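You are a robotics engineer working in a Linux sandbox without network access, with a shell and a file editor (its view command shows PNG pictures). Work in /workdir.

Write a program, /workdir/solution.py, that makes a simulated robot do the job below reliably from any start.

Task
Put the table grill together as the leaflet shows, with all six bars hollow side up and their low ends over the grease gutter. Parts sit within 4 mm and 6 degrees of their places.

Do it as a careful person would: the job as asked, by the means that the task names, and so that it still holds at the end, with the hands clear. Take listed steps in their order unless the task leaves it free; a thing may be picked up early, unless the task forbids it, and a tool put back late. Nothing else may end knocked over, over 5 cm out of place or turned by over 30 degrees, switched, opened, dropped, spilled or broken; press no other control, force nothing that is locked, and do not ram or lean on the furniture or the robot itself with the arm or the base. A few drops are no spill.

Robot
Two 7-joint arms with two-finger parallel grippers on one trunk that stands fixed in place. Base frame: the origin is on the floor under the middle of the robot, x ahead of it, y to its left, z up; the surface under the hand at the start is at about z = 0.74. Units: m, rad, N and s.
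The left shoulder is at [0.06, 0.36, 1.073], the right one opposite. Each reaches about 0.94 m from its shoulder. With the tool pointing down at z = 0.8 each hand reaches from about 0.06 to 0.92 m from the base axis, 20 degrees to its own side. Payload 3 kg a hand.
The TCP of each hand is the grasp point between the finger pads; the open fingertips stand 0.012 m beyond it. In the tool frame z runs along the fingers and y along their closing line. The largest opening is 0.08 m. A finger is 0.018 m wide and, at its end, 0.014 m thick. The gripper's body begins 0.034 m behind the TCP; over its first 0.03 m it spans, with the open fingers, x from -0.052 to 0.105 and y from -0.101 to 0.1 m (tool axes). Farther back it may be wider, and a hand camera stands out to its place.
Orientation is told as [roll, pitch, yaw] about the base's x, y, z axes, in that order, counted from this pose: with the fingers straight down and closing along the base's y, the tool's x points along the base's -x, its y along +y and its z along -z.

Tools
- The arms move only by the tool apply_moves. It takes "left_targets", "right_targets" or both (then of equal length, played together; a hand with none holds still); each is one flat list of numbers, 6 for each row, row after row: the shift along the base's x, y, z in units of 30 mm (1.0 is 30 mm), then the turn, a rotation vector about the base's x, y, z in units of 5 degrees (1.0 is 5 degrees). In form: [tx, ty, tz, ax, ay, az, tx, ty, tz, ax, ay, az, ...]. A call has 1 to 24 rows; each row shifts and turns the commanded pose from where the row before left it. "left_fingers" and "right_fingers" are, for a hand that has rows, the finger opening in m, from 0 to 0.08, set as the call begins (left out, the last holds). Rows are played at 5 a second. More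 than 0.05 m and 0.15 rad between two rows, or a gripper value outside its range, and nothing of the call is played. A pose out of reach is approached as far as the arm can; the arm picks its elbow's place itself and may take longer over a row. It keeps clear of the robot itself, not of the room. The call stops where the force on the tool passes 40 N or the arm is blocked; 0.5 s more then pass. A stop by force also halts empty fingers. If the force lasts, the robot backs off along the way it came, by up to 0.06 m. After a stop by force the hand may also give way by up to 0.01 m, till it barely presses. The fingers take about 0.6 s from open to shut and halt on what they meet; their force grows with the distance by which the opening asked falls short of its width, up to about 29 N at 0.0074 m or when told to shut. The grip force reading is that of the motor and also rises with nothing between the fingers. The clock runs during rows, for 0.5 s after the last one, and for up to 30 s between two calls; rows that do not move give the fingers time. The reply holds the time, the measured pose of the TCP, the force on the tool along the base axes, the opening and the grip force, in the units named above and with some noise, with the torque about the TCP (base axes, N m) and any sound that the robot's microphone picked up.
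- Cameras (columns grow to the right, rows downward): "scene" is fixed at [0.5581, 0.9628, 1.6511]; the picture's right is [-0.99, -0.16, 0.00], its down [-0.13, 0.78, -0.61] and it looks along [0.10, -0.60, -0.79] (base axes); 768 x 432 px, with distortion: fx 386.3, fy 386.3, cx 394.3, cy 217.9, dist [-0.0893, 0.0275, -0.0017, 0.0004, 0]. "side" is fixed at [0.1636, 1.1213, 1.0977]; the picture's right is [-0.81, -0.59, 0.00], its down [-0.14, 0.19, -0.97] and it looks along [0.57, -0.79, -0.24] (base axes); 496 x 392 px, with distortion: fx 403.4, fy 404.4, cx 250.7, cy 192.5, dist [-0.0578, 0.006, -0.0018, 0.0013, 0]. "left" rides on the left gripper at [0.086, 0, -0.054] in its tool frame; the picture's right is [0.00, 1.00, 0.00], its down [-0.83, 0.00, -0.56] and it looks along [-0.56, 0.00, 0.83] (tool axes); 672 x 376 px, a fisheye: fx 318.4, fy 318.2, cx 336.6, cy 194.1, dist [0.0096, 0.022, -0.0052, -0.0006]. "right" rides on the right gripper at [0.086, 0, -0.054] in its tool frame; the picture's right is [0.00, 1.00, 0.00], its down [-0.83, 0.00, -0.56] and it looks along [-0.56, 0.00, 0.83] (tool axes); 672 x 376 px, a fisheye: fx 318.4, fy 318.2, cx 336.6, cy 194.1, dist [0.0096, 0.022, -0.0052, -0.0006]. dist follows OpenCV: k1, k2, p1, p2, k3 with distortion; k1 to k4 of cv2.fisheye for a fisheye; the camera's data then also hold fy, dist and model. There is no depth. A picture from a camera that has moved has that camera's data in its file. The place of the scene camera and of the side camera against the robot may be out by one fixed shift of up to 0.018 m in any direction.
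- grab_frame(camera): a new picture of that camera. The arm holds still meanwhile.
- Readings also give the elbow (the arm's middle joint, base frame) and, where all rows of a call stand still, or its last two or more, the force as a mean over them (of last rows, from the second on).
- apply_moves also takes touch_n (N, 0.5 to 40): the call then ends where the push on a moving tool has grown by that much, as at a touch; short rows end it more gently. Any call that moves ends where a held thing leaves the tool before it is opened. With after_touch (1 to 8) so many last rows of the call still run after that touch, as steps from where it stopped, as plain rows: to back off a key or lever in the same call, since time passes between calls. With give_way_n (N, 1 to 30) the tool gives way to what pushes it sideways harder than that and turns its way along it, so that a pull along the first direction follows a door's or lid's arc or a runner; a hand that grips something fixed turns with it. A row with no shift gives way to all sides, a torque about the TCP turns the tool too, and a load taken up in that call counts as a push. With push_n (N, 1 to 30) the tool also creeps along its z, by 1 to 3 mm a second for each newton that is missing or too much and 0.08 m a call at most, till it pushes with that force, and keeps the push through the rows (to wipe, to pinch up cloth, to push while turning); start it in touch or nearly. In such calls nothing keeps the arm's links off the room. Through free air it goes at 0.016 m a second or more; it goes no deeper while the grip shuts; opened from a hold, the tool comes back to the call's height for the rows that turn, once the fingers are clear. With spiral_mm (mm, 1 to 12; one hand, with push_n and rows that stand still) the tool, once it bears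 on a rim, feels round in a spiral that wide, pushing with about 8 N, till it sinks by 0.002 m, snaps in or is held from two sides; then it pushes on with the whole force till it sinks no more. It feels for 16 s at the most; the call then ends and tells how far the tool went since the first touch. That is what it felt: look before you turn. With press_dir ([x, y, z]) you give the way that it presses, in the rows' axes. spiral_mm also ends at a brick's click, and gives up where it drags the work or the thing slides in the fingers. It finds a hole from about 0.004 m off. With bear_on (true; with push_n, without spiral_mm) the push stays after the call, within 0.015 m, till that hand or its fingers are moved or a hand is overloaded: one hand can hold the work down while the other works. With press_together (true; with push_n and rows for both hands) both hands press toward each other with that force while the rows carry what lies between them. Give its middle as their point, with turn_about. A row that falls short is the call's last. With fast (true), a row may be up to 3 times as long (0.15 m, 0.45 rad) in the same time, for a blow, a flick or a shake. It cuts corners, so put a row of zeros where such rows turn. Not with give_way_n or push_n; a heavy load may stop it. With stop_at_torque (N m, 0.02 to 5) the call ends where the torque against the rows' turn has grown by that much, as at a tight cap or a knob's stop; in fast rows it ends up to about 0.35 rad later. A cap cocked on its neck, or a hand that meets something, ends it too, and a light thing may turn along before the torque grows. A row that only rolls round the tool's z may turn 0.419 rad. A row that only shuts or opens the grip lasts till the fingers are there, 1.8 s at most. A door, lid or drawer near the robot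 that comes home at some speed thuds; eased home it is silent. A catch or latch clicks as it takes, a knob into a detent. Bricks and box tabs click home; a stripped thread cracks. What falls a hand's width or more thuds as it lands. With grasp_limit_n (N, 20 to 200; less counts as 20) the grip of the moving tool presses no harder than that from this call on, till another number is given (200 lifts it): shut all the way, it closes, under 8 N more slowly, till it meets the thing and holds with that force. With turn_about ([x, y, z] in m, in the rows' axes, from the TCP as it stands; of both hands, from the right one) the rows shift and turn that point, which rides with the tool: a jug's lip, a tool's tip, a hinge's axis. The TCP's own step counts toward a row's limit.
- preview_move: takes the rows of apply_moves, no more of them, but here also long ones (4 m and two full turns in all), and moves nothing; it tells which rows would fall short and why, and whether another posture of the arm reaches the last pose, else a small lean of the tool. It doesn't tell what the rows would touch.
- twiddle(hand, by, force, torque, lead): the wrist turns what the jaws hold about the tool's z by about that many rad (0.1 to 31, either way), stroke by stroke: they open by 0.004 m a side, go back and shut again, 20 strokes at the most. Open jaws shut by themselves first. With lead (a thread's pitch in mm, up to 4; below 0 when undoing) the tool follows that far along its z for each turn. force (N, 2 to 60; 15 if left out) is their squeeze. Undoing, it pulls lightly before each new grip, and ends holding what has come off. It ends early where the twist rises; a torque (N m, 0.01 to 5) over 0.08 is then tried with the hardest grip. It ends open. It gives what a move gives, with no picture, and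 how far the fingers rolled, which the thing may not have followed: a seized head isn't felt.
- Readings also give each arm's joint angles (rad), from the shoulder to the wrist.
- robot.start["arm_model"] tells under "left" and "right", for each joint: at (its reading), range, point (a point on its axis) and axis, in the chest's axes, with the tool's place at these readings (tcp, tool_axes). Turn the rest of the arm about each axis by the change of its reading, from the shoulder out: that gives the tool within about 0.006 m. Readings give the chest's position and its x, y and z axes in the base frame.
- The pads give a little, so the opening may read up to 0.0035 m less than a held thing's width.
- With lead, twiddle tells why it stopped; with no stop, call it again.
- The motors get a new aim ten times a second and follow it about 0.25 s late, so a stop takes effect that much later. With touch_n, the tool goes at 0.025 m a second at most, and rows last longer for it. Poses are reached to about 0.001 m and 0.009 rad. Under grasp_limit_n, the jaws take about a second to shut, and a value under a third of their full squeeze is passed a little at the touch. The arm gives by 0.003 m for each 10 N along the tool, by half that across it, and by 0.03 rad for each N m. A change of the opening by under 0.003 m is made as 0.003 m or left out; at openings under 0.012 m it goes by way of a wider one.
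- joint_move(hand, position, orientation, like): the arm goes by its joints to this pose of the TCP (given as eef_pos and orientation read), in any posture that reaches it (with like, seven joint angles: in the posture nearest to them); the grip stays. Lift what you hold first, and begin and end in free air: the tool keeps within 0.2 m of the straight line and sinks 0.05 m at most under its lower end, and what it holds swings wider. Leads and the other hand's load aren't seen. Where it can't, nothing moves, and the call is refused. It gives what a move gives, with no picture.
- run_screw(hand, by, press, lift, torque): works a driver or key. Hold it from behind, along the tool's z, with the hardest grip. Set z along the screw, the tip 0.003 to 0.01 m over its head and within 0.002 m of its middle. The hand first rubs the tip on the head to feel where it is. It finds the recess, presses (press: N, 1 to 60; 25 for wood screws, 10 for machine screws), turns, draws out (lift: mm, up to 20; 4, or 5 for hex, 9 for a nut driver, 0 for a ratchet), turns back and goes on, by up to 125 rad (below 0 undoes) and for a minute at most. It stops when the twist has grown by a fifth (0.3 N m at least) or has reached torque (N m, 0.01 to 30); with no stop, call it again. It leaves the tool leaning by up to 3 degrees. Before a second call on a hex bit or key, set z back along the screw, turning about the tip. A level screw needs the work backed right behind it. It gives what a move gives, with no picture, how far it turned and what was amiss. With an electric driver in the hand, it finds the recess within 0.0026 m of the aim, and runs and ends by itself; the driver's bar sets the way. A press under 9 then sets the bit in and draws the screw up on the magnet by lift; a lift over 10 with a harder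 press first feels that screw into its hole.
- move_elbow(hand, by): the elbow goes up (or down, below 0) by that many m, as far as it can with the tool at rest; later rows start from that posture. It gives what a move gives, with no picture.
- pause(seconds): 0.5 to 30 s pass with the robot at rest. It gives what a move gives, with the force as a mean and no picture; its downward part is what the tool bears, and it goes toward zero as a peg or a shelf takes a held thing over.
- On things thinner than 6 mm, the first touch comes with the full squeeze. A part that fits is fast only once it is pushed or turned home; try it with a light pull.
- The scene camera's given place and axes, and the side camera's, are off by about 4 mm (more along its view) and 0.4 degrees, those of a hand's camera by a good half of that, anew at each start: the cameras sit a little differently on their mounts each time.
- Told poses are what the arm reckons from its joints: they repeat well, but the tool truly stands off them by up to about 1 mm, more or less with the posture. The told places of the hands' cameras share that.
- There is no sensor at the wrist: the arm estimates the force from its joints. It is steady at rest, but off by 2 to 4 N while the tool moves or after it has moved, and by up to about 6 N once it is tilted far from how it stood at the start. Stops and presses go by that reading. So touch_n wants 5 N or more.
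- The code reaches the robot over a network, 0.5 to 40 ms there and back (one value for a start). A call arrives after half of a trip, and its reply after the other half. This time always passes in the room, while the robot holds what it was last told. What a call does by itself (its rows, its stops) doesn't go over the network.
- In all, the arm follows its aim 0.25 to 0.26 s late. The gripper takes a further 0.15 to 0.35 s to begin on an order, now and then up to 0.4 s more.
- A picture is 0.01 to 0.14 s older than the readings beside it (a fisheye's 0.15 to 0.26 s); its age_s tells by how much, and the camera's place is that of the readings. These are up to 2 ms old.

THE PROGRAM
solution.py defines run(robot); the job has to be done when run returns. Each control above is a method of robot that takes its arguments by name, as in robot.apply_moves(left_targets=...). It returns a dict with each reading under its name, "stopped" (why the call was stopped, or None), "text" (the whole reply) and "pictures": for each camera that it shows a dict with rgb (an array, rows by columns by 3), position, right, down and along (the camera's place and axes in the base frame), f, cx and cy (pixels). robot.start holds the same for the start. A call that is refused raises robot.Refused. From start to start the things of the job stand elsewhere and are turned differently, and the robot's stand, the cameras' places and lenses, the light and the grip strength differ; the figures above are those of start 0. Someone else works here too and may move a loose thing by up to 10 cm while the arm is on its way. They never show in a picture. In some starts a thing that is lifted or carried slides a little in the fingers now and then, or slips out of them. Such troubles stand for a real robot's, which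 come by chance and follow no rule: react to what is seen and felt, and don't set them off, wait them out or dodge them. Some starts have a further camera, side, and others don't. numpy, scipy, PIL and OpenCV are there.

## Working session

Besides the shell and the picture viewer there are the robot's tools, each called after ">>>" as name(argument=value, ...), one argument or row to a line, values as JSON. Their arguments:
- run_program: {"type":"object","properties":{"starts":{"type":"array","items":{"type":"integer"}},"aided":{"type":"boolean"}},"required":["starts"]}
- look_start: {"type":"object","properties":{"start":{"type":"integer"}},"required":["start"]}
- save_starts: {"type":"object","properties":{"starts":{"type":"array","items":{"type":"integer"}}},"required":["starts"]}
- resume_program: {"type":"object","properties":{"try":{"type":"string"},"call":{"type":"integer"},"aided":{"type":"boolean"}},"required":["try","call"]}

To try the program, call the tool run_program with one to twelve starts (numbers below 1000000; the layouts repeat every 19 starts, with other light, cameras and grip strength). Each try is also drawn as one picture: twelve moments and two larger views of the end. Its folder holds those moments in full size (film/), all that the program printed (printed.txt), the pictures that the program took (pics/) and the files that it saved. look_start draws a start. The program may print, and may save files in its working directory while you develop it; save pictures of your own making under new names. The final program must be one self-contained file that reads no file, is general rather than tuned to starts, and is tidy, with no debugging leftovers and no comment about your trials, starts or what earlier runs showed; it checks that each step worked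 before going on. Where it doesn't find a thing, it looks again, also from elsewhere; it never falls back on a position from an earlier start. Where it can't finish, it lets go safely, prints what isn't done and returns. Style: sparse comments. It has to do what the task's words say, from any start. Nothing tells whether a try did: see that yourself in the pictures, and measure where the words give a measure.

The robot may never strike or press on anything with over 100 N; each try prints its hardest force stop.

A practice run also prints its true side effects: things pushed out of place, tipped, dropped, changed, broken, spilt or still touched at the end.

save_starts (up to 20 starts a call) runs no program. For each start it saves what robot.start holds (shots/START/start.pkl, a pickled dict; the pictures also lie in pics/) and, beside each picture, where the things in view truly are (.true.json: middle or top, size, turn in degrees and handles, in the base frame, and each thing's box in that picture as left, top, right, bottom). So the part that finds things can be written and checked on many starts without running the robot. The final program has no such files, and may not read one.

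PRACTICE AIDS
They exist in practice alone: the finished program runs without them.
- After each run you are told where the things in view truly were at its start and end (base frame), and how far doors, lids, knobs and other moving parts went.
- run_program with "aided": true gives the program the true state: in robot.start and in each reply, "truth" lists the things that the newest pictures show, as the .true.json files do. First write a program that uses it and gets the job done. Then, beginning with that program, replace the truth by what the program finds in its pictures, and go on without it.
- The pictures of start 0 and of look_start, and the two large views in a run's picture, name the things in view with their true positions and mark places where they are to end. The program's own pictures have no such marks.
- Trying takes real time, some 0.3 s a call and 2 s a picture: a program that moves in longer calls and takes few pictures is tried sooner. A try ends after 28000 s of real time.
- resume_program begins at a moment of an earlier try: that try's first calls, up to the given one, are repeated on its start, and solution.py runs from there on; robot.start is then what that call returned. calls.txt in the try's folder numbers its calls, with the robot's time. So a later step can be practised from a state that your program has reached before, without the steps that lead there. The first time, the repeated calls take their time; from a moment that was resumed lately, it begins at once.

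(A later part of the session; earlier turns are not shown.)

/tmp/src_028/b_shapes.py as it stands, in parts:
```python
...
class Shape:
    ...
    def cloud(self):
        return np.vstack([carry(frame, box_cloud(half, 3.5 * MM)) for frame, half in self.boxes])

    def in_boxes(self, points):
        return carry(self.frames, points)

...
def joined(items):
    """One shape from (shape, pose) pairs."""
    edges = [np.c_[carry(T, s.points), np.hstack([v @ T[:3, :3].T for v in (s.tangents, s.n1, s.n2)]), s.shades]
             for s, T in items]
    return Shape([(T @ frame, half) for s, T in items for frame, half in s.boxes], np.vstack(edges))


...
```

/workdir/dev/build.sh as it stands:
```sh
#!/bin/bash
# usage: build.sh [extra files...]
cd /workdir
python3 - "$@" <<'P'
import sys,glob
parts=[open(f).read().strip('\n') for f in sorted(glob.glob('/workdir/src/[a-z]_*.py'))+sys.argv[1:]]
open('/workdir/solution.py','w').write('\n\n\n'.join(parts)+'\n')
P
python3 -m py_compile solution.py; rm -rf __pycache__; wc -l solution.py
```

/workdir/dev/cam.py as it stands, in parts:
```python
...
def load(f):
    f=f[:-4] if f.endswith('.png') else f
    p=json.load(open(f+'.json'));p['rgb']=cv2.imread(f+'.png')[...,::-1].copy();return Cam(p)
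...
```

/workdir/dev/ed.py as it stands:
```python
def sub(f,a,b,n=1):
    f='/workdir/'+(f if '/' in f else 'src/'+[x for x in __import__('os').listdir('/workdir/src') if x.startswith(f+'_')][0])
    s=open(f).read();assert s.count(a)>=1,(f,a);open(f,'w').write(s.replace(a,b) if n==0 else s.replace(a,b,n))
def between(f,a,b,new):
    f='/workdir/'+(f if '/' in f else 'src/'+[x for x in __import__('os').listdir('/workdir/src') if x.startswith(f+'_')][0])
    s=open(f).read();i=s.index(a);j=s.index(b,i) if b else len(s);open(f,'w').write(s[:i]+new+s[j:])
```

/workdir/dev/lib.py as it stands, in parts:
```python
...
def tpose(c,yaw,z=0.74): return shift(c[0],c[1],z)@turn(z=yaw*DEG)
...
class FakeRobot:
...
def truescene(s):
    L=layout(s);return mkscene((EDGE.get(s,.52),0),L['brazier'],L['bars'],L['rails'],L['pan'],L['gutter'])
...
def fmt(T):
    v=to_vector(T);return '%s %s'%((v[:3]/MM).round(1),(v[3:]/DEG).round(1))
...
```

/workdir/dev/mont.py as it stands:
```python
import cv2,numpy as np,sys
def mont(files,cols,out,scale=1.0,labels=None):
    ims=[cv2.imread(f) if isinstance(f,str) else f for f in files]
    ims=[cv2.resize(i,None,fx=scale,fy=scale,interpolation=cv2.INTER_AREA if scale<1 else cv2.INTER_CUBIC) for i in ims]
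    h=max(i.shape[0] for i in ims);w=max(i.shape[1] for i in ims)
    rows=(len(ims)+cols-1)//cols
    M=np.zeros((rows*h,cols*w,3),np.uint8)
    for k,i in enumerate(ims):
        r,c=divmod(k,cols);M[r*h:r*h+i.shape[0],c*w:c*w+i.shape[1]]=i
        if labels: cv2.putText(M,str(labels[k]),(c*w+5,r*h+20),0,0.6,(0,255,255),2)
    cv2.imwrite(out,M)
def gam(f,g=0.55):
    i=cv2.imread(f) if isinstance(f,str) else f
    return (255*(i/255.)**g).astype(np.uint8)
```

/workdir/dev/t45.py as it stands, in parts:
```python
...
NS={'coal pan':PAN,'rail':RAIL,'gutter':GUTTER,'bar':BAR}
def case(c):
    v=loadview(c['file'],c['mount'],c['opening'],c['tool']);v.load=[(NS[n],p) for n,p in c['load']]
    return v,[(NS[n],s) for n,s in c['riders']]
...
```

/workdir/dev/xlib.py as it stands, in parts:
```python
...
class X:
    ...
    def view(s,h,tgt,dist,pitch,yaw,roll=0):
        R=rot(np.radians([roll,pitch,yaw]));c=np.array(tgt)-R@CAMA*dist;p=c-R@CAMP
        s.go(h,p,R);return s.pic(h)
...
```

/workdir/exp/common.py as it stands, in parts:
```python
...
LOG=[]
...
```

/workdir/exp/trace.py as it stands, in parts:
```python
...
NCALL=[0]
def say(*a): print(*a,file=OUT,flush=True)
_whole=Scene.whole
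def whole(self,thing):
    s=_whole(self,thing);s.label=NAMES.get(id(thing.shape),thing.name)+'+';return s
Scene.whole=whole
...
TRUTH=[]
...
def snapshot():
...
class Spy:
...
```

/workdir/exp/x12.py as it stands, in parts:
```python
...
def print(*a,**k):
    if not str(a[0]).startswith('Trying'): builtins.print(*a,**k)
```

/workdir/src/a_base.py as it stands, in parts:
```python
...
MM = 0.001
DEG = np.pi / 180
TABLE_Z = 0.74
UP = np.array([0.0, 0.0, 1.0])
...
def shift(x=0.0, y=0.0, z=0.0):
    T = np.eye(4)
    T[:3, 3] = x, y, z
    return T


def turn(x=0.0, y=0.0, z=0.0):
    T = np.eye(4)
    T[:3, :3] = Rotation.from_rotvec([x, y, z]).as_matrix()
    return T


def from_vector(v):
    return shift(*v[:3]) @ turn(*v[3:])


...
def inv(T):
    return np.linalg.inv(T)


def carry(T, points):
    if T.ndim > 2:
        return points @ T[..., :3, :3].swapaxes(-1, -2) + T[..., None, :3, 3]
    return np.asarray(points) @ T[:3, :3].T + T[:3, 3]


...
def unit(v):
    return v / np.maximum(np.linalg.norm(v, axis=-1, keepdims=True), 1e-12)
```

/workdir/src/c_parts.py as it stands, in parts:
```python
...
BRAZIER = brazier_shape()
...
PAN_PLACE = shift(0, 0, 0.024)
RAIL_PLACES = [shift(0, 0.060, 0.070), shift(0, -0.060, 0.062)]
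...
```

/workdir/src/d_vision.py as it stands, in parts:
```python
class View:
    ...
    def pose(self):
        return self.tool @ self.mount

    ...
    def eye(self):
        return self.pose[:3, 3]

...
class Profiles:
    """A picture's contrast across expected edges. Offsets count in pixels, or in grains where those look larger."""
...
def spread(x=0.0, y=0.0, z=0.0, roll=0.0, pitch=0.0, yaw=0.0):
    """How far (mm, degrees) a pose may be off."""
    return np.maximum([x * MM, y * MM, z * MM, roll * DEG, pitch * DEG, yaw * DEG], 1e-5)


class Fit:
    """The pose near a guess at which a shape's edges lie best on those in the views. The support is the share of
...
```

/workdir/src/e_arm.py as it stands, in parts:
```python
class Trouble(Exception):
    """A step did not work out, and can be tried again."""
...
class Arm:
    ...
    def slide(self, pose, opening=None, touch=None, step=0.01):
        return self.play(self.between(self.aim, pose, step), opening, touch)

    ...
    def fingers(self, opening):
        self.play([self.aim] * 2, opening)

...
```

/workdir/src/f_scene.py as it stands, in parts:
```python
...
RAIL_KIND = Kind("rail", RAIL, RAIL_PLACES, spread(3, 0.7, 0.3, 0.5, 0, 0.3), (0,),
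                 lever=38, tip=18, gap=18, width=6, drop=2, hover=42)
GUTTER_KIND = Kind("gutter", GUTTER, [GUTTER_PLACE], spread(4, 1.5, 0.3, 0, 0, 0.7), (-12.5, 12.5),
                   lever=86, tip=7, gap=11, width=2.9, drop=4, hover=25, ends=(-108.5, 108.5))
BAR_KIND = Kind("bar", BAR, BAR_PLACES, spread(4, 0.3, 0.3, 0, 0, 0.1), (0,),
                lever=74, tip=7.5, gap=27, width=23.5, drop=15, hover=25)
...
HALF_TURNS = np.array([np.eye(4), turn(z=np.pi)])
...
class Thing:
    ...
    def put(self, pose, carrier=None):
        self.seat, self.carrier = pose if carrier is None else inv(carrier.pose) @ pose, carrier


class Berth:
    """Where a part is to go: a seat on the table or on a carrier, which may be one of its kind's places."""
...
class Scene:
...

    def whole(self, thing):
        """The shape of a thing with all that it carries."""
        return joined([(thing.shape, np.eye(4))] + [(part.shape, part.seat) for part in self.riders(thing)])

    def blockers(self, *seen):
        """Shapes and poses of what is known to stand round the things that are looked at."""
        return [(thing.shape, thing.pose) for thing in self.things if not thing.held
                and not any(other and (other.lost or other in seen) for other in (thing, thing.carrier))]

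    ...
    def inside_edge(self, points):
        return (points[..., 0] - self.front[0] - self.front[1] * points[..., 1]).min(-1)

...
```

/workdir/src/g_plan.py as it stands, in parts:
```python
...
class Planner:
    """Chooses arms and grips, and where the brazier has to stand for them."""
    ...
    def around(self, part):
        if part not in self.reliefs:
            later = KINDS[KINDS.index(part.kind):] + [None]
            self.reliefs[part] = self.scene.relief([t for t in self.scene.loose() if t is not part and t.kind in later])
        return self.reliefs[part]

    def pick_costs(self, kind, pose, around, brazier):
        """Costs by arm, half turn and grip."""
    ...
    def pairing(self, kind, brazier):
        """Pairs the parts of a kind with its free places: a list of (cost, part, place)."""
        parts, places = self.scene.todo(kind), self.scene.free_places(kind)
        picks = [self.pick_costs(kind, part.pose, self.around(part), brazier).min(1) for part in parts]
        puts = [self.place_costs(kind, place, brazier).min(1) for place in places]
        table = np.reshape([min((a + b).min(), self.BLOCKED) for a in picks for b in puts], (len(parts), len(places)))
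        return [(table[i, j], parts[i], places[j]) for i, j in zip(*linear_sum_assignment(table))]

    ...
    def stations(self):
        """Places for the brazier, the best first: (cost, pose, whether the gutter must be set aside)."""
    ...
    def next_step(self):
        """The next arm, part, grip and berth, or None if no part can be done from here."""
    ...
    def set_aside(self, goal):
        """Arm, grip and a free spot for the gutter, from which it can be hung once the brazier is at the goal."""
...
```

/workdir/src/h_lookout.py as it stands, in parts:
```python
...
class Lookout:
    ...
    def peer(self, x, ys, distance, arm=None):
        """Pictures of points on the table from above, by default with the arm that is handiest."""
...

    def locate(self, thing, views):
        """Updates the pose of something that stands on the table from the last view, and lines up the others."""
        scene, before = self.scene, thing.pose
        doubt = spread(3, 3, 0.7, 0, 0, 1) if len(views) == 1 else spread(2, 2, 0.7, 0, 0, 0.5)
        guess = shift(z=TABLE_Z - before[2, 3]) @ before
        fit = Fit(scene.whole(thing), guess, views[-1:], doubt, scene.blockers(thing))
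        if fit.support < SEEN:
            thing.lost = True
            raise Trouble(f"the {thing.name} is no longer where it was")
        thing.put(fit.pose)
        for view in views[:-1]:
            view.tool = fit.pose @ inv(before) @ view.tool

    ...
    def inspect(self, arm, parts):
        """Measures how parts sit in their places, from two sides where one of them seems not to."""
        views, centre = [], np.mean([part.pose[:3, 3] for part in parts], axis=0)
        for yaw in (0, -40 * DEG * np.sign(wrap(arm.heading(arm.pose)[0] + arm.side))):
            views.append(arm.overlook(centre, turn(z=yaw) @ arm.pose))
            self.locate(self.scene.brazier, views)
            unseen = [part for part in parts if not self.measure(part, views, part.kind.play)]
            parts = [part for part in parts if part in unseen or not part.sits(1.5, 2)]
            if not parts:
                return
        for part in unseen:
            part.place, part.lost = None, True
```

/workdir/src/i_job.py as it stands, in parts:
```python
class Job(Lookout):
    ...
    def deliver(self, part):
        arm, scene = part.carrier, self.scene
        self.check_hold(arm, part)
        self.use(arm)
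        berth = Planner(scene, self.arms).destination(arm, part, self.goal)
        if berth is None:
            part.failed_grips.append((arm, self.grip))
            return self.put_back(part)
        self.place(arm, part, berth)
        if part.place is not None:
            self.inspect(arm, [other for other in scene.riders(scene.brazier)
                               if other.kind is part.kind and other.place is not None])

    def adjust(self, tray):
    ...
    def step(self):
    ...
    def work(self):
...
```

```bash
cd /workdir/dev && cat > t46.py <<'P'
from t45 import *
import lib
from multiprocessing import Pool
C=pickle.load(open('cases_br.pkl','rb'))
C=[c for c in C if c['load'] and c['load'][0][0]=='coal pan']+[c for c in C if c['load'] and c['load'][0][0]!='coal pan'][::4]+[c for c in C if not c['load']][::6]
K={'k':0}
_init=Profiles.__init__
def init(self,view,*a,**k):
    _init(self,view,*a,**k)
    if K['k']:
        if not hasattr(view,'noise'):
            g=cv2.GaussianBlur(view.image,(0,0),0.5);g=cv2.blur(g,(1,4));s=np.linalg.norm(np.gradient(g,axis=1),axis=2)[30:-30,80:-80]
            view.noise=np.percentile(s,20)
        self.contrast*=np.clip(1-(K['k']*view.noise/np.maximum(self.strength,1e-6))**K['p'],0,1)
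Profiles.__init__=init
CFG=eval(sys.argv[1])
def one(c):
    v,R=case(c);sh=joined([(BRAZIER,np.eye(4))]+R);rng=np.random.default_rng(c['i']);out=[]
    G=[from_vector(rng.normal(size=6)*spread(1,1,.4,0,0,.2)),shift(y=rng.choice([-1,1])*.0037)@from_vector(rng.normal(size=6)*spread(.5,.5,.4,0,0,.1)),shift(*.05*unit(rng.normal(size=2)))@turn(z=rng.normal()*.1)]
    for k,p,s in CFG:
        K.update(k=k,p=p);row=[]
        for g in G:
            f=Fit(sh,c['B']@g,[v],spread(s,s,.7,0,0,s/3));row+=[np.abs((inv(c['B'])@f.pose)[:2,3]).max()/MM,f.support]
        out.append(row+[getattr(v,'noise',0)])
    return out
if __name__=='__main__':
    R=np.array(Pool(2).map(one,C));pan=np.array([bool(c['load']) and c['load'][0][0]=='coal pan' for c in C]);print(len(C),pan.sum(),'noise',np.percentile(R[:,-1,-1],[0,50,100]).round(2))
    for k,cfg in enumerate(CFG):
        r=R[:,k];print(cfg,'bad near',(r[pan,0]>2.3).sum(),(r[~pan,0]>2.3).sum(),'bad from wall',(r[pan,2]>2.3).sum(),(r[~pan,2]>2.3).sum(),'sup',np.percentile(r[r[:,0]<2.3,1],[0,1,10,50]).round(2),'moved',np.percentile(r[:,5],[50,90,99,100]).round(2))
P
time OMP_NUM_THREADS=1 python3 t46.py "[(0,1,3),(0,1,1.5),(2,2,3),(3,2,3),(4,2,3)]"
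```

```text
345 88 noise [0.22 0.53 0.97]
(0, 1, 3) bad near 2 0 bad from wall 4 1 sup [0.74 0.76 0.87 0.93] moved [0.34 0.5  0.67 0.8 ]
(0, 1, 1.5) bad near 1 0 bad from wall 10 1 sup [0.74 0.77 0.87 0.93] moved [0.3  0.43 0.57 0.7 ]
(2, 2, 3) bad near 1 0 bad from wall 3 1 sup [0.73 0.75 0.87 0.93] moved [0.32 0.48 0.65 0.8 ]
(3, 2, 3) bad near 2 0 bad from wall 4 1 sup [0.7  0.75 0.86 0.92] moved [0.3  0.47 0.64 0.77]
(4, 2, 3) bad near 1 1 bad from wall 2 1 sup [0.69 0.75 0.85 0.92] moved [0.29 0.46 0.62 0.77]
real	6m28.226s
user	12m9.325s
sys	0m28.577s
```

```bash
cd /workdir && python3 - <<'P'
import sys; sys.path.insert(0,'dev')
from ed import *
sub('f','''    def whole(self, thing):
        """The shape of a thing with all that it carries."""
        return joined([(thing.shape, np.eye(4))] + [(part.shape, part.seat) for part in self.riders(thing)])
''','''    def whole(self, thing, without=()):
        """The shape of a thing with what it carries."""
        riders = [(part.shape, part.seat) for part in self.riders(thing) if part not in without]
        return joined([(thing.shape, np.eye(4))] + riders)
''')
sub('h','''    def locate(self, thing, views):
        """Updates the pose of something that stands on the table from the last view, and lines up the others."""
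''','''    def locate(self, thing, views, doubted=()):
        """Updates the pose of something that stands on the table from the last view, and lines up the others.
        The doubted parts on it have no say."""
''')
sub('h','''        guess = shift(z=TABLE_Z - before[2, 3]) @ before
        fit = Fit(scene.whole(thing), guess, views[-1:], doubt, scene.blockers(thing))
''','''        blockers = scene.blockers(thing) + [(part.shape, part.pose) for part in doubted]
        fit = Fit(scene.whole(thing, doubted), shift(z=TABLE_Z - before[2, 3]) @ before, views[-1:], doubt, blockers)
''')
sub('h','self.locate(self.scene.brazier, views)','self.locate(self.scene.brazier, views, parts)')
sub('exp/trace.py','''def whole(self,thing):
    s=_whole(self,thing)''','''def whole(self,thing,*a):
    s=_whole(self,thing,*a)''')
P
cd dev; cat > t47.py <<'P'
from t45 import *
from multiprocessing import Pool
C=[c for c in pickle.load(open('cases_br.pkl','rb')) if not c['load'] and c['riders'] and c['tool'][2,3]>0.915][::2]
def one(c):
    v,R=case(c);last=[n for n in NS if n in dict(c['riders'])][-1];names=[n for n,s in c['riders']]
    out=['bar','gutter'] if names.count('bar')==6 else [last]
    keep=[r for r,n in zip(R,names) if n not in out];bl=[(s,c['B']@T) for (s,T),n in zip(R,names) if n in out]
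    sh=joined([(BRAZIER,np.eye(4))]+keep);rng=np.random.default_rng(c['i']);row=[list(NS).index(last)+(names.count('bar')>3)]
    for g in (from_vector(rng.normal(size=6)*spread(1,1,.4,0,0,.2)),shift(y=rng.choice([-1,1])*.0037)):
        f=Fit(sh,c['B']@g,[v],spread(3,3,.7,0,0,1),bl);row+=[*(inv(c['B'])@f.pose)[:2,3]/MM,f.support]
    return row
R=np.array(Pool(2).map(one,C))
for k,n in enumerate(list(NS)+['bar>3']):
    r=R[R[:,0]==k];print(n,len(r),'dx,dy mean',r[:,1:3].mean(0).round(2),'max',np.abs(r[:,[1,2,4,5]]).max(0).round(1),'sup',np.percentile(r[:,3],[0,5,50]).round(2))
P
time OMP_NUM_THREADS=1 python3 t47.py; cat sim.py
```

```text
coal pan 15 dx,dy mean [0.25 0.01] max [1.  0.5 1.  0.5] sup [0.92 0.92 0.95]
rail 28 dx,dy mean [-0.04 -0.07] max [0.2 0.3 0.2 0.3] sup [0.86 0.88 0.93]
gutter 13 dx,dy mean [-0.02 -0.01] max [0.2 0.3 0.2 0.4] sup [0.85 0.86 0.93]
bar 46 dx,dy mean [-0.01  0.01] max [0.2 0.1 0.2 0.1] sup [0.78 0.79 0.87]
bar>3 51 dx,dy mean [0.01 0.02] max [0.4 0.6 0.4 0.6] sup [0.65 0.68 0.78]
from lib import *
class Sim(Job):
    def __init__(s,n,seed,target):
        super().__init__(FakeRobot(n));s.n=n;s.rng=np.random.default_rng(seed);s.target=target;s.out=[];s.worst=1
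    def survey(s):
        s.scene=truescene(s.n)
        for t in s.scene.things:
            if t.carrier is None: t.put(shift(*s.rng.normal(size=2)*0.002)@t.pose)
    def use(s,a): pass
    def put_back(s,p): s.out.append('BACK');p.seat,p.carrier=s.origin.seat,s.origin.carrier
    def check_hold(s,a,p): pass
    def find(s,t): t.lost=False
    def inspect(s,a,p): pass
    def near(s,t):
        S=s.scene
        if t is None or t.name!=s.target: return
        s.target=None
        rel=S.relief([o for o in S.things if o is not t and o.carrier is not t and o.carrier not in s.arms]);pts=S.whole(t).cloud[::7].copy();pts[:,2]=0.003
        for _ in range(200):
            a=s.rng.uniform(0,7);d=s.rng.uniform(0.05,0.1);T=shift(d*np.cos(a),d*np.sin(a))@t.pose
            far=min(np.linalg.norm((T[:2,3]-x.shoulder[:2])) for x in s.arms)
            if rel.overlap(T,pts)<0 and S.inside_edge(carry(T,pts))>0.01 and far<max(0.80,min(np.linalg.norm((t.pose[:2,3]-x.shoulder[:2])) for x in s.arms)):
                s.out.append('[%s %+.0f %+.0f]'%(t.name,*(T-t.pose)[:2,3]*100));t.put(T);t.lost=True;raise Trouble('moved')
    def pick(s,arm,part,grip,goal):
        s.near(part.carrier or part)
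        s.origin,s.goal,s.grip=Berth(part.seat,part.carrier),goal,grip
        arm.pose=part.pose@grip;part.carrier,part.seat=arm,inv(grip)
    def place(s,arm,part,b):
        s.near(b.carrier)
        g=inv(part.seat);g=g if g[1,1]>0 else HALF_TURNS[1]@g
        s.out.append(f'{part.name[0]}{"-" if b.place is None else b.place}{arm.name[0].upper()}'+("(%.0f,%.0f)"%((g@shift(z=.012))[0,3]/MM,np.degrees(np.arctan2(-g[0,2],-g[2,2]))) if VERB else ''))
        part.seat,part.carrier,part.place=b.seat,b.carrier,b.place
    def drag(s,arm,grip,goal):
        B=s.scene.brazier;s.near(B);s.drags+=1;s.out.append('drag%s(%.0f,%.0f)'%(arm.name[0].upper(),*(goal-B.pose)[:2,3]*100))
        B.put(shift(*s.rng.normal(size=2)*0.003)@goal@turn(z=s.rng.normal()*2*DEG))
VERB=os.environ.get('V')
import builtins
_p=print
import lib;lib.print=lambda *a,**k:None
def print(*a,**k): pass
for target in sys.argv[1].split(','):
  for n in (map(int,sys.argv[3:]) if len(sys.argv)>3 else range(19)):
    j=Sim(n,int(sys.argv[2])+n,target);t0=time.time()
    try: j.work();r='ok'
    except Stuck as e: r='FAIL '+str(e)
    _p(n,r,' '.join(j.out),'%.0fs'%(time.time()-t0),flush=True)
real	0m30.898s
user	0m53.592s
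sys	0m3.410s
```

```bash
cd /workdir && python3 - <<'P'
import sys; sys.path.insert(0,'dev')
from ed import *
sub('h','self.locate(self.scene.brazier, views, parts)','self.locate(self.scene.brazier, views, parts[:1])')
sub('h','''"""Measures how parts sit in their places, from two sides where one of them seems not to."""''','''"""Measures how parts sit, the most doubtful one being first; from two sides where one seems to be off."""''')
sub('i','''            self.inspect(arm, [other for other in scene.riders(scene.brazier)
                               if other.kind is part.kind and other.place is not None])
''','''            self.inspect(arm, [part] + [other for other in scene.riders(scene.brazier)
                                        if other is not part and other.kind is part.kind and other.place is not None])
''')
P
cd dev; cat > t48.py <<'P'
from lib import *
R=FakeRobot(215%19);arms=[Arm(R,'left'),Arm(R,'right')]
for dx in (-0.002,0,0.002):
    S=truescene(215%19);S.brazier.put(shift(dx)@S.brazier.pose)
    pan,r0,r1,gut=S.parts[:4]
    pan.seat,pan.carrier,pan.place=PAN_PLACE,S.brazier,0
    r=max((r0,r1),key=lambda r:r.pose[1,3]);r.seat,r.carrier,r.place=RAIL_PLACES[1],S.brazier,1
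    gut.put(tpose((0.677,0.105),-80))
    P=Planner(S,arms);print(fmt(inv(S.brazier.pose)@gut.pose),'next',P.next_step() is not None,[(round(c,1),p) for c,_,p in P.pairing(RAIL_KIND,S.brazier.pose)])
    st=P.stations();print([(round(float(c),1),((g-S.brazier.pose)[:2,3]*100).round(),cl) for c,g,cl in st[:6]],len(st))
    print('pick',P.pick_costs(GUTTER_KIND,gut.pose,P.around(gut),S.brazier.pose).min(),'aside',[P.set_aside(g) is not None for c,g,cl in st[:6]])
P
OMP_NUM_THREADS=1 python3 t48.py; tail -12 ../runs/038_start215/calls.txt; python3 - <<'P'
from mont import *
import glob
F=sorted(glob.glob('/workdir/runs/038_start215/pics/*.png'))
mont([gam(f) for f in F[-6:]],3,'m1.png',0.9,[f[-14:] for f in F[-6:]])
P
```

```text
[  64.1 -129.1    0. ] [0. 0. 9.] next False [(np.float64(100.0), 0)]
[(17.0, array([-6., -2.]), np.True_), (17.1, array([-18.,  -0.]), np.True_), (17.1, array([-18.,   2.]), np.True_), (17.2, array([-18.,   4.]), np.True_), (17.2, array([-4., -2.]), np.True_), (17.3, array([-8., -2.]), np.True_)] 52
pick inf aside [False, False, False, False, False, False]
[  64.  -131.1    0. ] [0. 0. 9.] next False [(np.float64(100.0), 0)]
[(17.1, array([-18.,  -0.]), np.True_), (17.1, array([-6., -2.]), np.True_), (17.1, array([-18.,   2.]), np.True_), (17.2, array([-18.,   4.]), np.True_), (17.3, array([-8., -2.]), np.True_), (17.4, array([-4., -2.]), np.True_)] 52
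pick inf aside [False, False, False, False, False, False]
[  64.  -133.1    0. ] [0. 0. 9.] next False [(np.float64(100.0), 0)]
[(16.9, array([-6., -2.]), np.True_), (17.1, array([-18.,   2.]), np.True_), (17.2, array([-18.,   4.]), np.True_), (17.3, array([-8., -2.]), np.True_), (17.4, array([-18.,  -0.]), np.True_), (17.4, array([-10.,  -2.]), np.True_)] 52
pick 6.042196779065983 aside [True, False, False, True, False, False]
68 173.6 s grab_frame
69 174.9 s apply_moves
70 178.0 s apply_moves
71 178.0 s grab_frame
72 179.3 s apply_moves
73 181.7 s apply_moves
74 181.7 s grab_frame
75 183.6 s apply_moves
76 185.9 s apply_moves
77 188.0 s apply_moves
78 188.0 s grab_frame
79 199.4 s apply_moves
```

View /workdir/dev/m1.png

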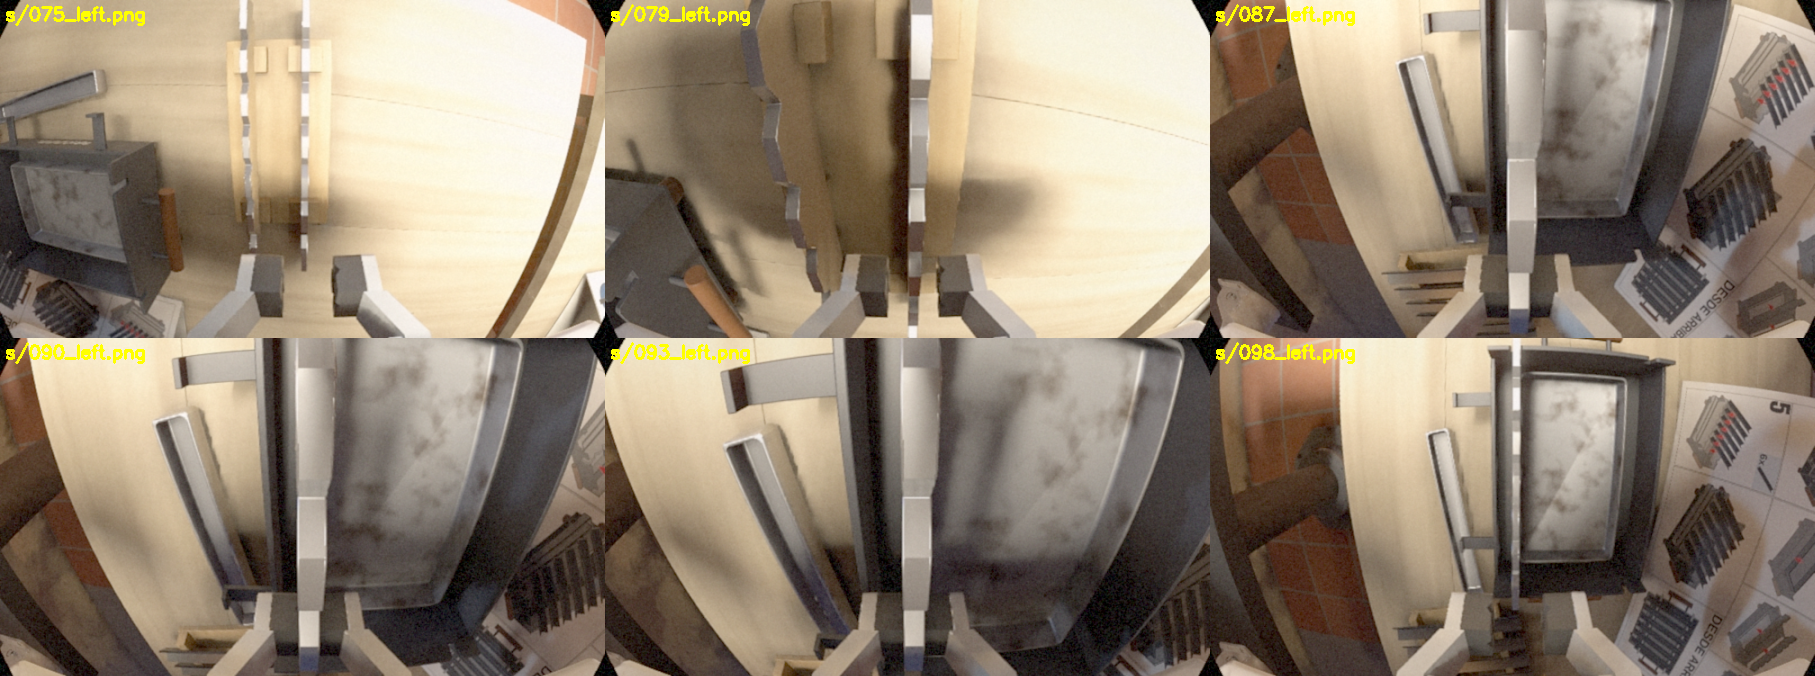

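```bash
cd /workdir && for d in runs/*; do p=$(grep -hE "left the fingers|no longer|askew" $d/printed.txt 2>/dev/null | sed 's/Trying again: the //; s/ has left the fingers./:SLIP/; s/ is no longer where it was./:moved/; s/ lies askew in the fingers./:askew/' | uniq -c | awk '{$1=$1};1' | tr '\n' ';'); [ -n "$p" ] && echo "${d#runs/} $p"; done | grep -v "^03[124]" | cut -c1-150; cd dev; python3 - <<'P'
from mont import *
import glob
F=sorted(glob.glob('/workdir/runs/038_start314159/pics/*.png'))
print([f[-14:-4] for f in F[-44:]])
P
sed -n '95,116p' ../runs/038_start314159/calls.txt | tr '\n' ';'
```

```text
013_start5 1 brazier:moved;1 Not finished: the coal pan:askew;
013_start6 1 Not finished: the bar:askew;
013_start8 1 brazier:moved;1 rail stand:moved;2 gutter:moved;
020_start101 1 brazier:moved;
020_start104 1 gutter:SLIP;1 coal pan:SLIP;1 gutter:moved;
023_start107 1 rail:SLIP;
023_start108 1 rail:SLIP;
023_start109 1 Not finished: the rail:askew;
023_start110 1 coal pan:SLIP;
023_start115 1 brazier:moved;
028_start118 4 gutter:moved;
028_start120 1 rail:SLIP;
028_start131 1 gutter:SLIP;
033_start139 1 gutter:SLIP;
033_start141 1 gutter:SLIP;
033_start143 1 gutter:moved;
035_start150 1 brazier:moved;
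035_start155 1 gutter:SLIP;1 rail:SLIP;
035_start156 1 coal pan:SLIP;1 rail:SLIP;
035_start160 1 gutter:moved;
037_start201 1 coal pan:SLIP;
037_start205 1 rail:SLIP;
037_start210 1 brazier:moved;
037_start212 1 gutter:moved;1 gutter:SLIP;
038_start215 1 gutter:moved;
038_start216 8 bar:moved;
038_start314159 1 coal pan:moved;1 rail:SLIP;
038_start90210 1 brazier:moved;
039_start215 1 brazier:moved;
039_start216 2 gutter:SLIP;1 coal pan:moved;
['s/056_left', 's/060_left', 's/062_left', 's/064_left', 's/067_left', 's/071_left', 's/078_left', 's/082_left', 's/085_left', 's/090_left', 's/092_left', 's/096_left', 's/103_left', 's/106_left', 's/109_left', 's/114_left', 's/116_left', 's/120_left', 's/127_left', 's/130_left', 's/132_left', 's/134_left', 's/136_left', '/140_right', '/142_right', 's/146_left', 's/148_left', 's/150_left', 's/152_left', 's/155_left', 's/157_left', '/160_right', '/162_right', 's/166_left', '/169_right', '/171_right', 's/175_left', 's/177_left', 's/179_left', '/182_right', '/185_right', 's/188_left', 's/190_left', 's/193_left']
95 216.4 s apply_moves;96 216.4 s grab_frame;97 217.7 s apply_moves;98 219.9 s apply_moves;99 221.6 s apply_moves;100 224.6 s apply_moves;101 225.6 s apply_moves;102 227.7 s apply_moves;103 227.7 s grab_frame;104 229.4 s apply_moves;105 229.4 s grab_frame;106 233.8 s apply_moves;107 233.8 s grab_frame;108 237.5 s apply_moves;109 237.5 s grab_frame;110 240.3 s apply_moves;111 240.3 s grab_frame;112 243.8 s apply_moves;113 247.3 s apply_moves;114 247.3 s grab_frame;115 250.1 s apply_moves;116 250.1 s grab_frame;
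```

```bash
cd /workdir/dev && python3 - <<'P'
from mont import *
F=['/workdir/runs/038_start314159/pics/%s_left.png'%n for n in ('116','120','127','130','132','134')]
mont([gam(f,0.8) for f in F],3,'m1.png',0.9,[f[-12:] for f in F])
P
grep -h -B12 -A3 "left the fingers" ../runs/035_start155/trace.txt ../runs/035_start156/trace.txt ../runs/028_start120/trace.txt| grep -E "^pick|stopped|STOP|text|!!" | cut -c1-130; cat ../exp/x11.py
```

```text
       stopped 42 stopped in row 2 (right hand): the force on the tool changed by as much as was asked; the commanded pose now lie
       play 42 right STOP 7.0 miss [  0.3  -0.2 -14.5] [ 0.3 -0.2  0. ] F [0.7 2.  0.2] w 0.0
       stopped 43 stopped in row 2 (right hand): the force on the tool changed by as much as was asked; the commanded pose now lie
       play 43 right STOP 7.0 miss [  0.2  -0.4 -14.5] [0.1 0.  0.1] F [ 1.   1.  -0.2] w 0.0
!! Trouble the gutter has left the fingers
def run(robot):
    job=Job(Spy(robot));scene=job.scene;rng=np.random.default_rng(int(robot.start['left_eef_pos'][0]*1e4))
    while job.overview is None or any(t.lost for t in scene.things): job.step()
    out=[];D=[]
    for part in scene.parts[1:4]+[scene.parts[i] for i in (4,9,6,5,8,7)]:
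        try:
            kind=part.kind;planner=Planner(scene,job.arms)
            picks=planner.pick_costs(kind,part.pose,planner.around(part),scene.brazier.pose)+kind.costs+rng.random(len(kind.costs))*1.5
            if not np.isfinite(picks.min()): continue
            a,h,g=np.unravel_index(picks.argmin(),picks.shape);arm=job.arms[a];grip=HALF_TURNS[h]@kind.grips[g]
            job.pick(arm,part,grip,None);start=job.origin.pose
            hgt=rng.uniform(0.04,0.09);arm.slide(shift(z=hgt-0.04)@arm.aim)
            arm.fingers(kind.width+3*MM);part.put(part.pose);part.lost=True
            snapshot();n=len(LOG)
            last=part.pose[:2,3];job.peer(last[0],last[1]+np.array([-0.06,0.06]),0.36)
            mid=carry(start,[0,0,kind.top/2])
            known=[carry(p.pose,[0,0,kind.top/2]) for p in scene.parts if p.kind is kind and not p.lost]+[d['c'] for d in D if d['name']==part.name and d['away']]
            c=[t for t in TRUTH[0] if part.name in t['name'] and 'block' not in t['name']]
            t=max(c,key=lambda t:min([np.linalg.norm(k-np.array(t['centre'])) for k in known]+[9]))
            off=((t['centre']-mid)@start[:3,:3])/MM;away=bool(np.linalg.norm(off[1:])>3 or t['tilt']>8)
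            D.append(dict(name=part.name,i=scene.parts.index(part),view=n,c=list(map(float,t['centre'])),yaw=float(t['yaw']),tilt=float(t['tilt']),away=away));json.dump(D,open('drops.json','w'))
            out.append('%s h%.0f (%.0f,%.0f,%.0f) tilt%.0f'%(part.name,hgt/MM,*off,t['tilt']))
            job.peer(t['centre'][0],[t['centre'][1]],0.3)
            if not away:
                part.seat,part.carrier,part.lost=job.origin.seat@shift(off[0]*MM),job.origin.carrier,False
        except Trouble as e:
            out.append(part.name+' trouble')
            for t in scene.stands: t.lost=False
    print('; '.join(out))
```

View /workdir/dev/m1.png

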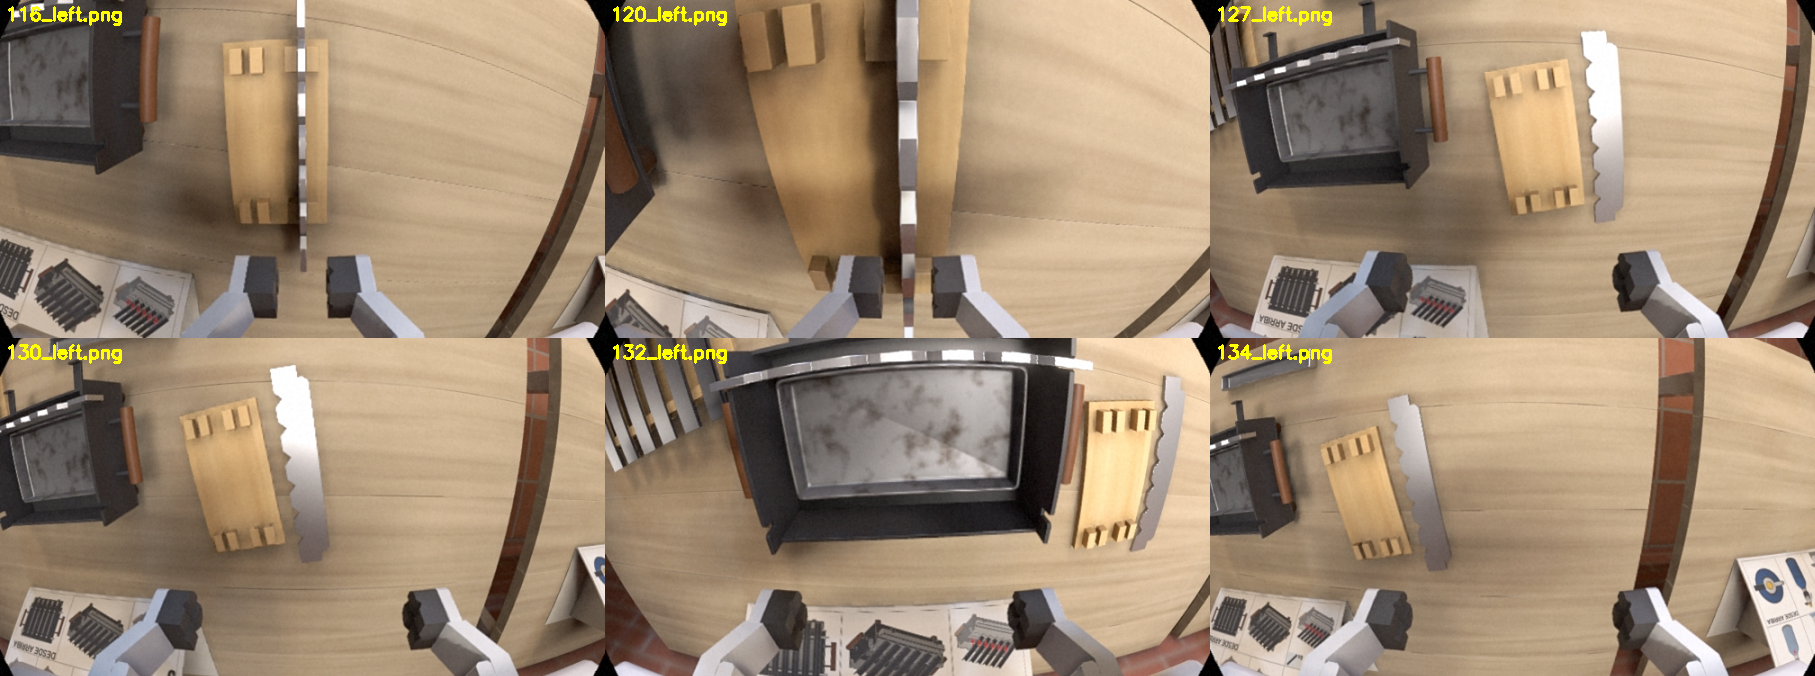

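```bash
cd /workdir/dev && cat > sim.py <<'P'
from lib import *
class Sim(Job):
    def __init__(s,n,seed,target):
        super().__init__(FakeRobot(n));s.n=n;s.rng=np.random.default_rng(seed);s.target=target;s.out=[];s.skip=s.rng.integers(0,2)*(target=='brazier')
    def survey(s):
        s.scene=truescene(s.n);s.overview=True
        for t in s.scene.things:
            if t.carrier is None: t.put(shift(*s.rng.normal(size=2)*0.001)@t.pose)
    def use(s,a): pass
    def put_back(s,p): s.out.append('BACK');p.seat,p.carrier=s.origin.seat,s.origin.carrier;p.lost=True
    def check_hold(s,a,p): pass
    def find(s,t): t.lost=False
    def inspect(s,a,p): pass
    def near(s,t):
        S=s.scene
        if t is None or t.name!=s.target: return
        if s.skip: s.skip-=1;return
        s.target=None
        O=joined([(o.shape,o.pose) for o in S.things if o is not t and o.carrier is not t and not o.held]);pts=S.whole(t).cloud[::5]
        for _ in range(200):
            a=s.rng.uniform(0,7);d=s.rng.uniform(0.05,0.1);T=shift(d*np.cos(a),d*np.sin(a))@t.pose@turn(z=s.rng.uniform(-10,10)*DEG)
            far=lambda T:min(np.linalg.norm((T[:2,3]-x.shoulder[:2])) for x in s.arms);P=carry(T,pts)
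            if S.inside_edge(P)>0.01 and far(T)<max(0.80,far(t.pose)) and not (np.abs(O.in_boxes(P))<O.halves[:,None]+0.004).all(2).any():
                s.out.append('[%s %+.0f %+.0f]'%(t.name,*(T-t.pose)[:2,3]*100));t.put(T);t.lost=True;raise Trouble('moved')
    def pick(s,arm,part,grip,goal):
        s.near(part.carrier or part)
        s.origin,s.goal,s.grip=Berth(part.seat,part.carrier),goal,grip
        arm.pose=part.pose@grip;part.carrier,part.seat=arm,inv(grip)
    def place(s,arm,part,b):
        s.near(b.carrier)
        if part.kind is not BAR_KIND: s.out.append(f'{part.name[0]}{"-" if b.place is None else b.place}{arm.name[0].upper()}')
        part.seat,part.carrier,part.place=b.seat,b.carrier,b.place
    def drag(s,arm,grip,goal):
        B=s.scene.brazier;s.near(B);s.drags+=1;s.out.append('drag%s(%.0f,%.0f)'%(arm.name[0].upper(),*(goal-B.pose)[:2,3]*100))
        B.put(shift(*s.rng.normal(size=2)*0.002)@goal@turn(z=s.rng.normal()*1.5*DEG))
_p=print
def print(*a,**k): pass
import lib;lib.print=print
def one(target,n,seed):
    j=Sim(n,seed*100+n,target);t0=time.time()
    try: j.work();r='ok'
    except Stuck as e: r='FAIL '+str(e)
    _p(f'{target}:{n}:{seed}',r,' '.join(j.out),'%.0fs'%(time.time()-t0),flush=True);return j
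if __name__=='__main__':
    if ':' in sys.argv[1]:
        for a in sys.argv[1:]: t,n,seed=a.split(':');one(t,int(n),int(seed))
    else:
        for seed in map(int,sys.argv[2].split(',')):
            for target in sys.argv[1].split(','):
                for n in range(19): one(target,n,seed)
P
(OMP_NUM_THREADS=1 nohup python3 sim.py "gutter,brazier,coal pan" 1,2,3,4 > o1.txt 2>&1 &) ; sleep 45; cat o1.txt
cat > ../exp/x13.py <<'P'
def run(robot):
    job=Job(Spy(robot));scene=job.scene;rng=np.random.default_rng(int(robot.start['left_eef_pos'][0]*1e4))
    while job.overview is None or any(t.lost for t in scene.things): job.step()
    out=[];D=[]
    for part in scene.parts[1:3]:
      for k in range(4):
        try:
            kind=part.kind;planner=Planner(scene,job.arms)
            picks=planner.pick_costs(kind,part.pose,planner.around(part),scene.brazier.pose)+kind.costs+rng.random(len(kind.costs))*0.5
            a,h,g=np.unravel_index(picks.argmin(),picks.shape);arm=job.arms[a];grip=HALF_TURNS[h]@kind.grips[g]
            job.pick(arm,part,grip,None);start=job.origin.pose
            hgt=rng.uniform(0.06,0.14);side=rng.uniform(-4,4)*MM;arm.slide(shift(*start[:3,1]*side+(hgt-0.04)*UP)@arm.aim)
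            arm.fingers(kind.width+8*MM);part.put(part.pose);part.lost=True
            snapshot();n=len(LOG)
            last=part.pose[:2,3];job.peer(last[0],last[1]+np.array([-0.06,0.06]),0.36)
            mid=carry(start,[0,0,kind.top/2])
            known=[carry(p.pose,[0,0,kind.top/2]) for p in scene.parts if p.kind is kind and not p.lost]+[d['c'] for d in D if d['away']]
            c=[t for t in TRUTH[0] if part.name in t['name'] and 'block' not in t['name']]
            t=max(c,key=lambda t:min([np.linalg.norm(k-np.array(t['centre'])) for k in known]+[9]))
            off=((t['centre']-mid)@start[:3,:3])/MM;away=bool(np.linalg.norm(off[1:])>3 or t['tilt']>8)
            D.append(dict(i=scene.parts.index(part),view=n,call=NCALL[0],c=list(map(float,t['centre'])),yaw=float(t['yaw']),tilt=float(t['tilt']),away=away));json.dump(D,open('drops.json','w'))
            out.append('h%.0f y%.0f (%.0f,%.0f,%.0f) tilt%.0f'%(hgt/MM,side/MM,*off,t['tilt']))
            if away:
                job.peer(t['centre'][0],[t['centre'][1]],0.3);break
            part.seat,part.carrier,part.lost=job.origin.seat@shift(off[0]*MM),job.origin.carrier,False
        except Trouble as e:
            out.append('trouble')
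            for t in scene.stands: t.lost=False
            break
    print('; '.join(out))
P
cd .. && dev/build.sh exp/common.py exp/trace.py exp/x13.py
```

```text
gutter:0:1 ok c0L r1L r0L [gutter +8 +6] g-L g0L 10s
gutter:1:1 ok [gutter -7 +5] g-L dragL(-8,-8) c0L r1L r0L g0L 17s
gutter:2:1 ok dragL(-4,4) c0L r0L r1L [gutter -4 +8] g0R 7s
1630 solution.py
```

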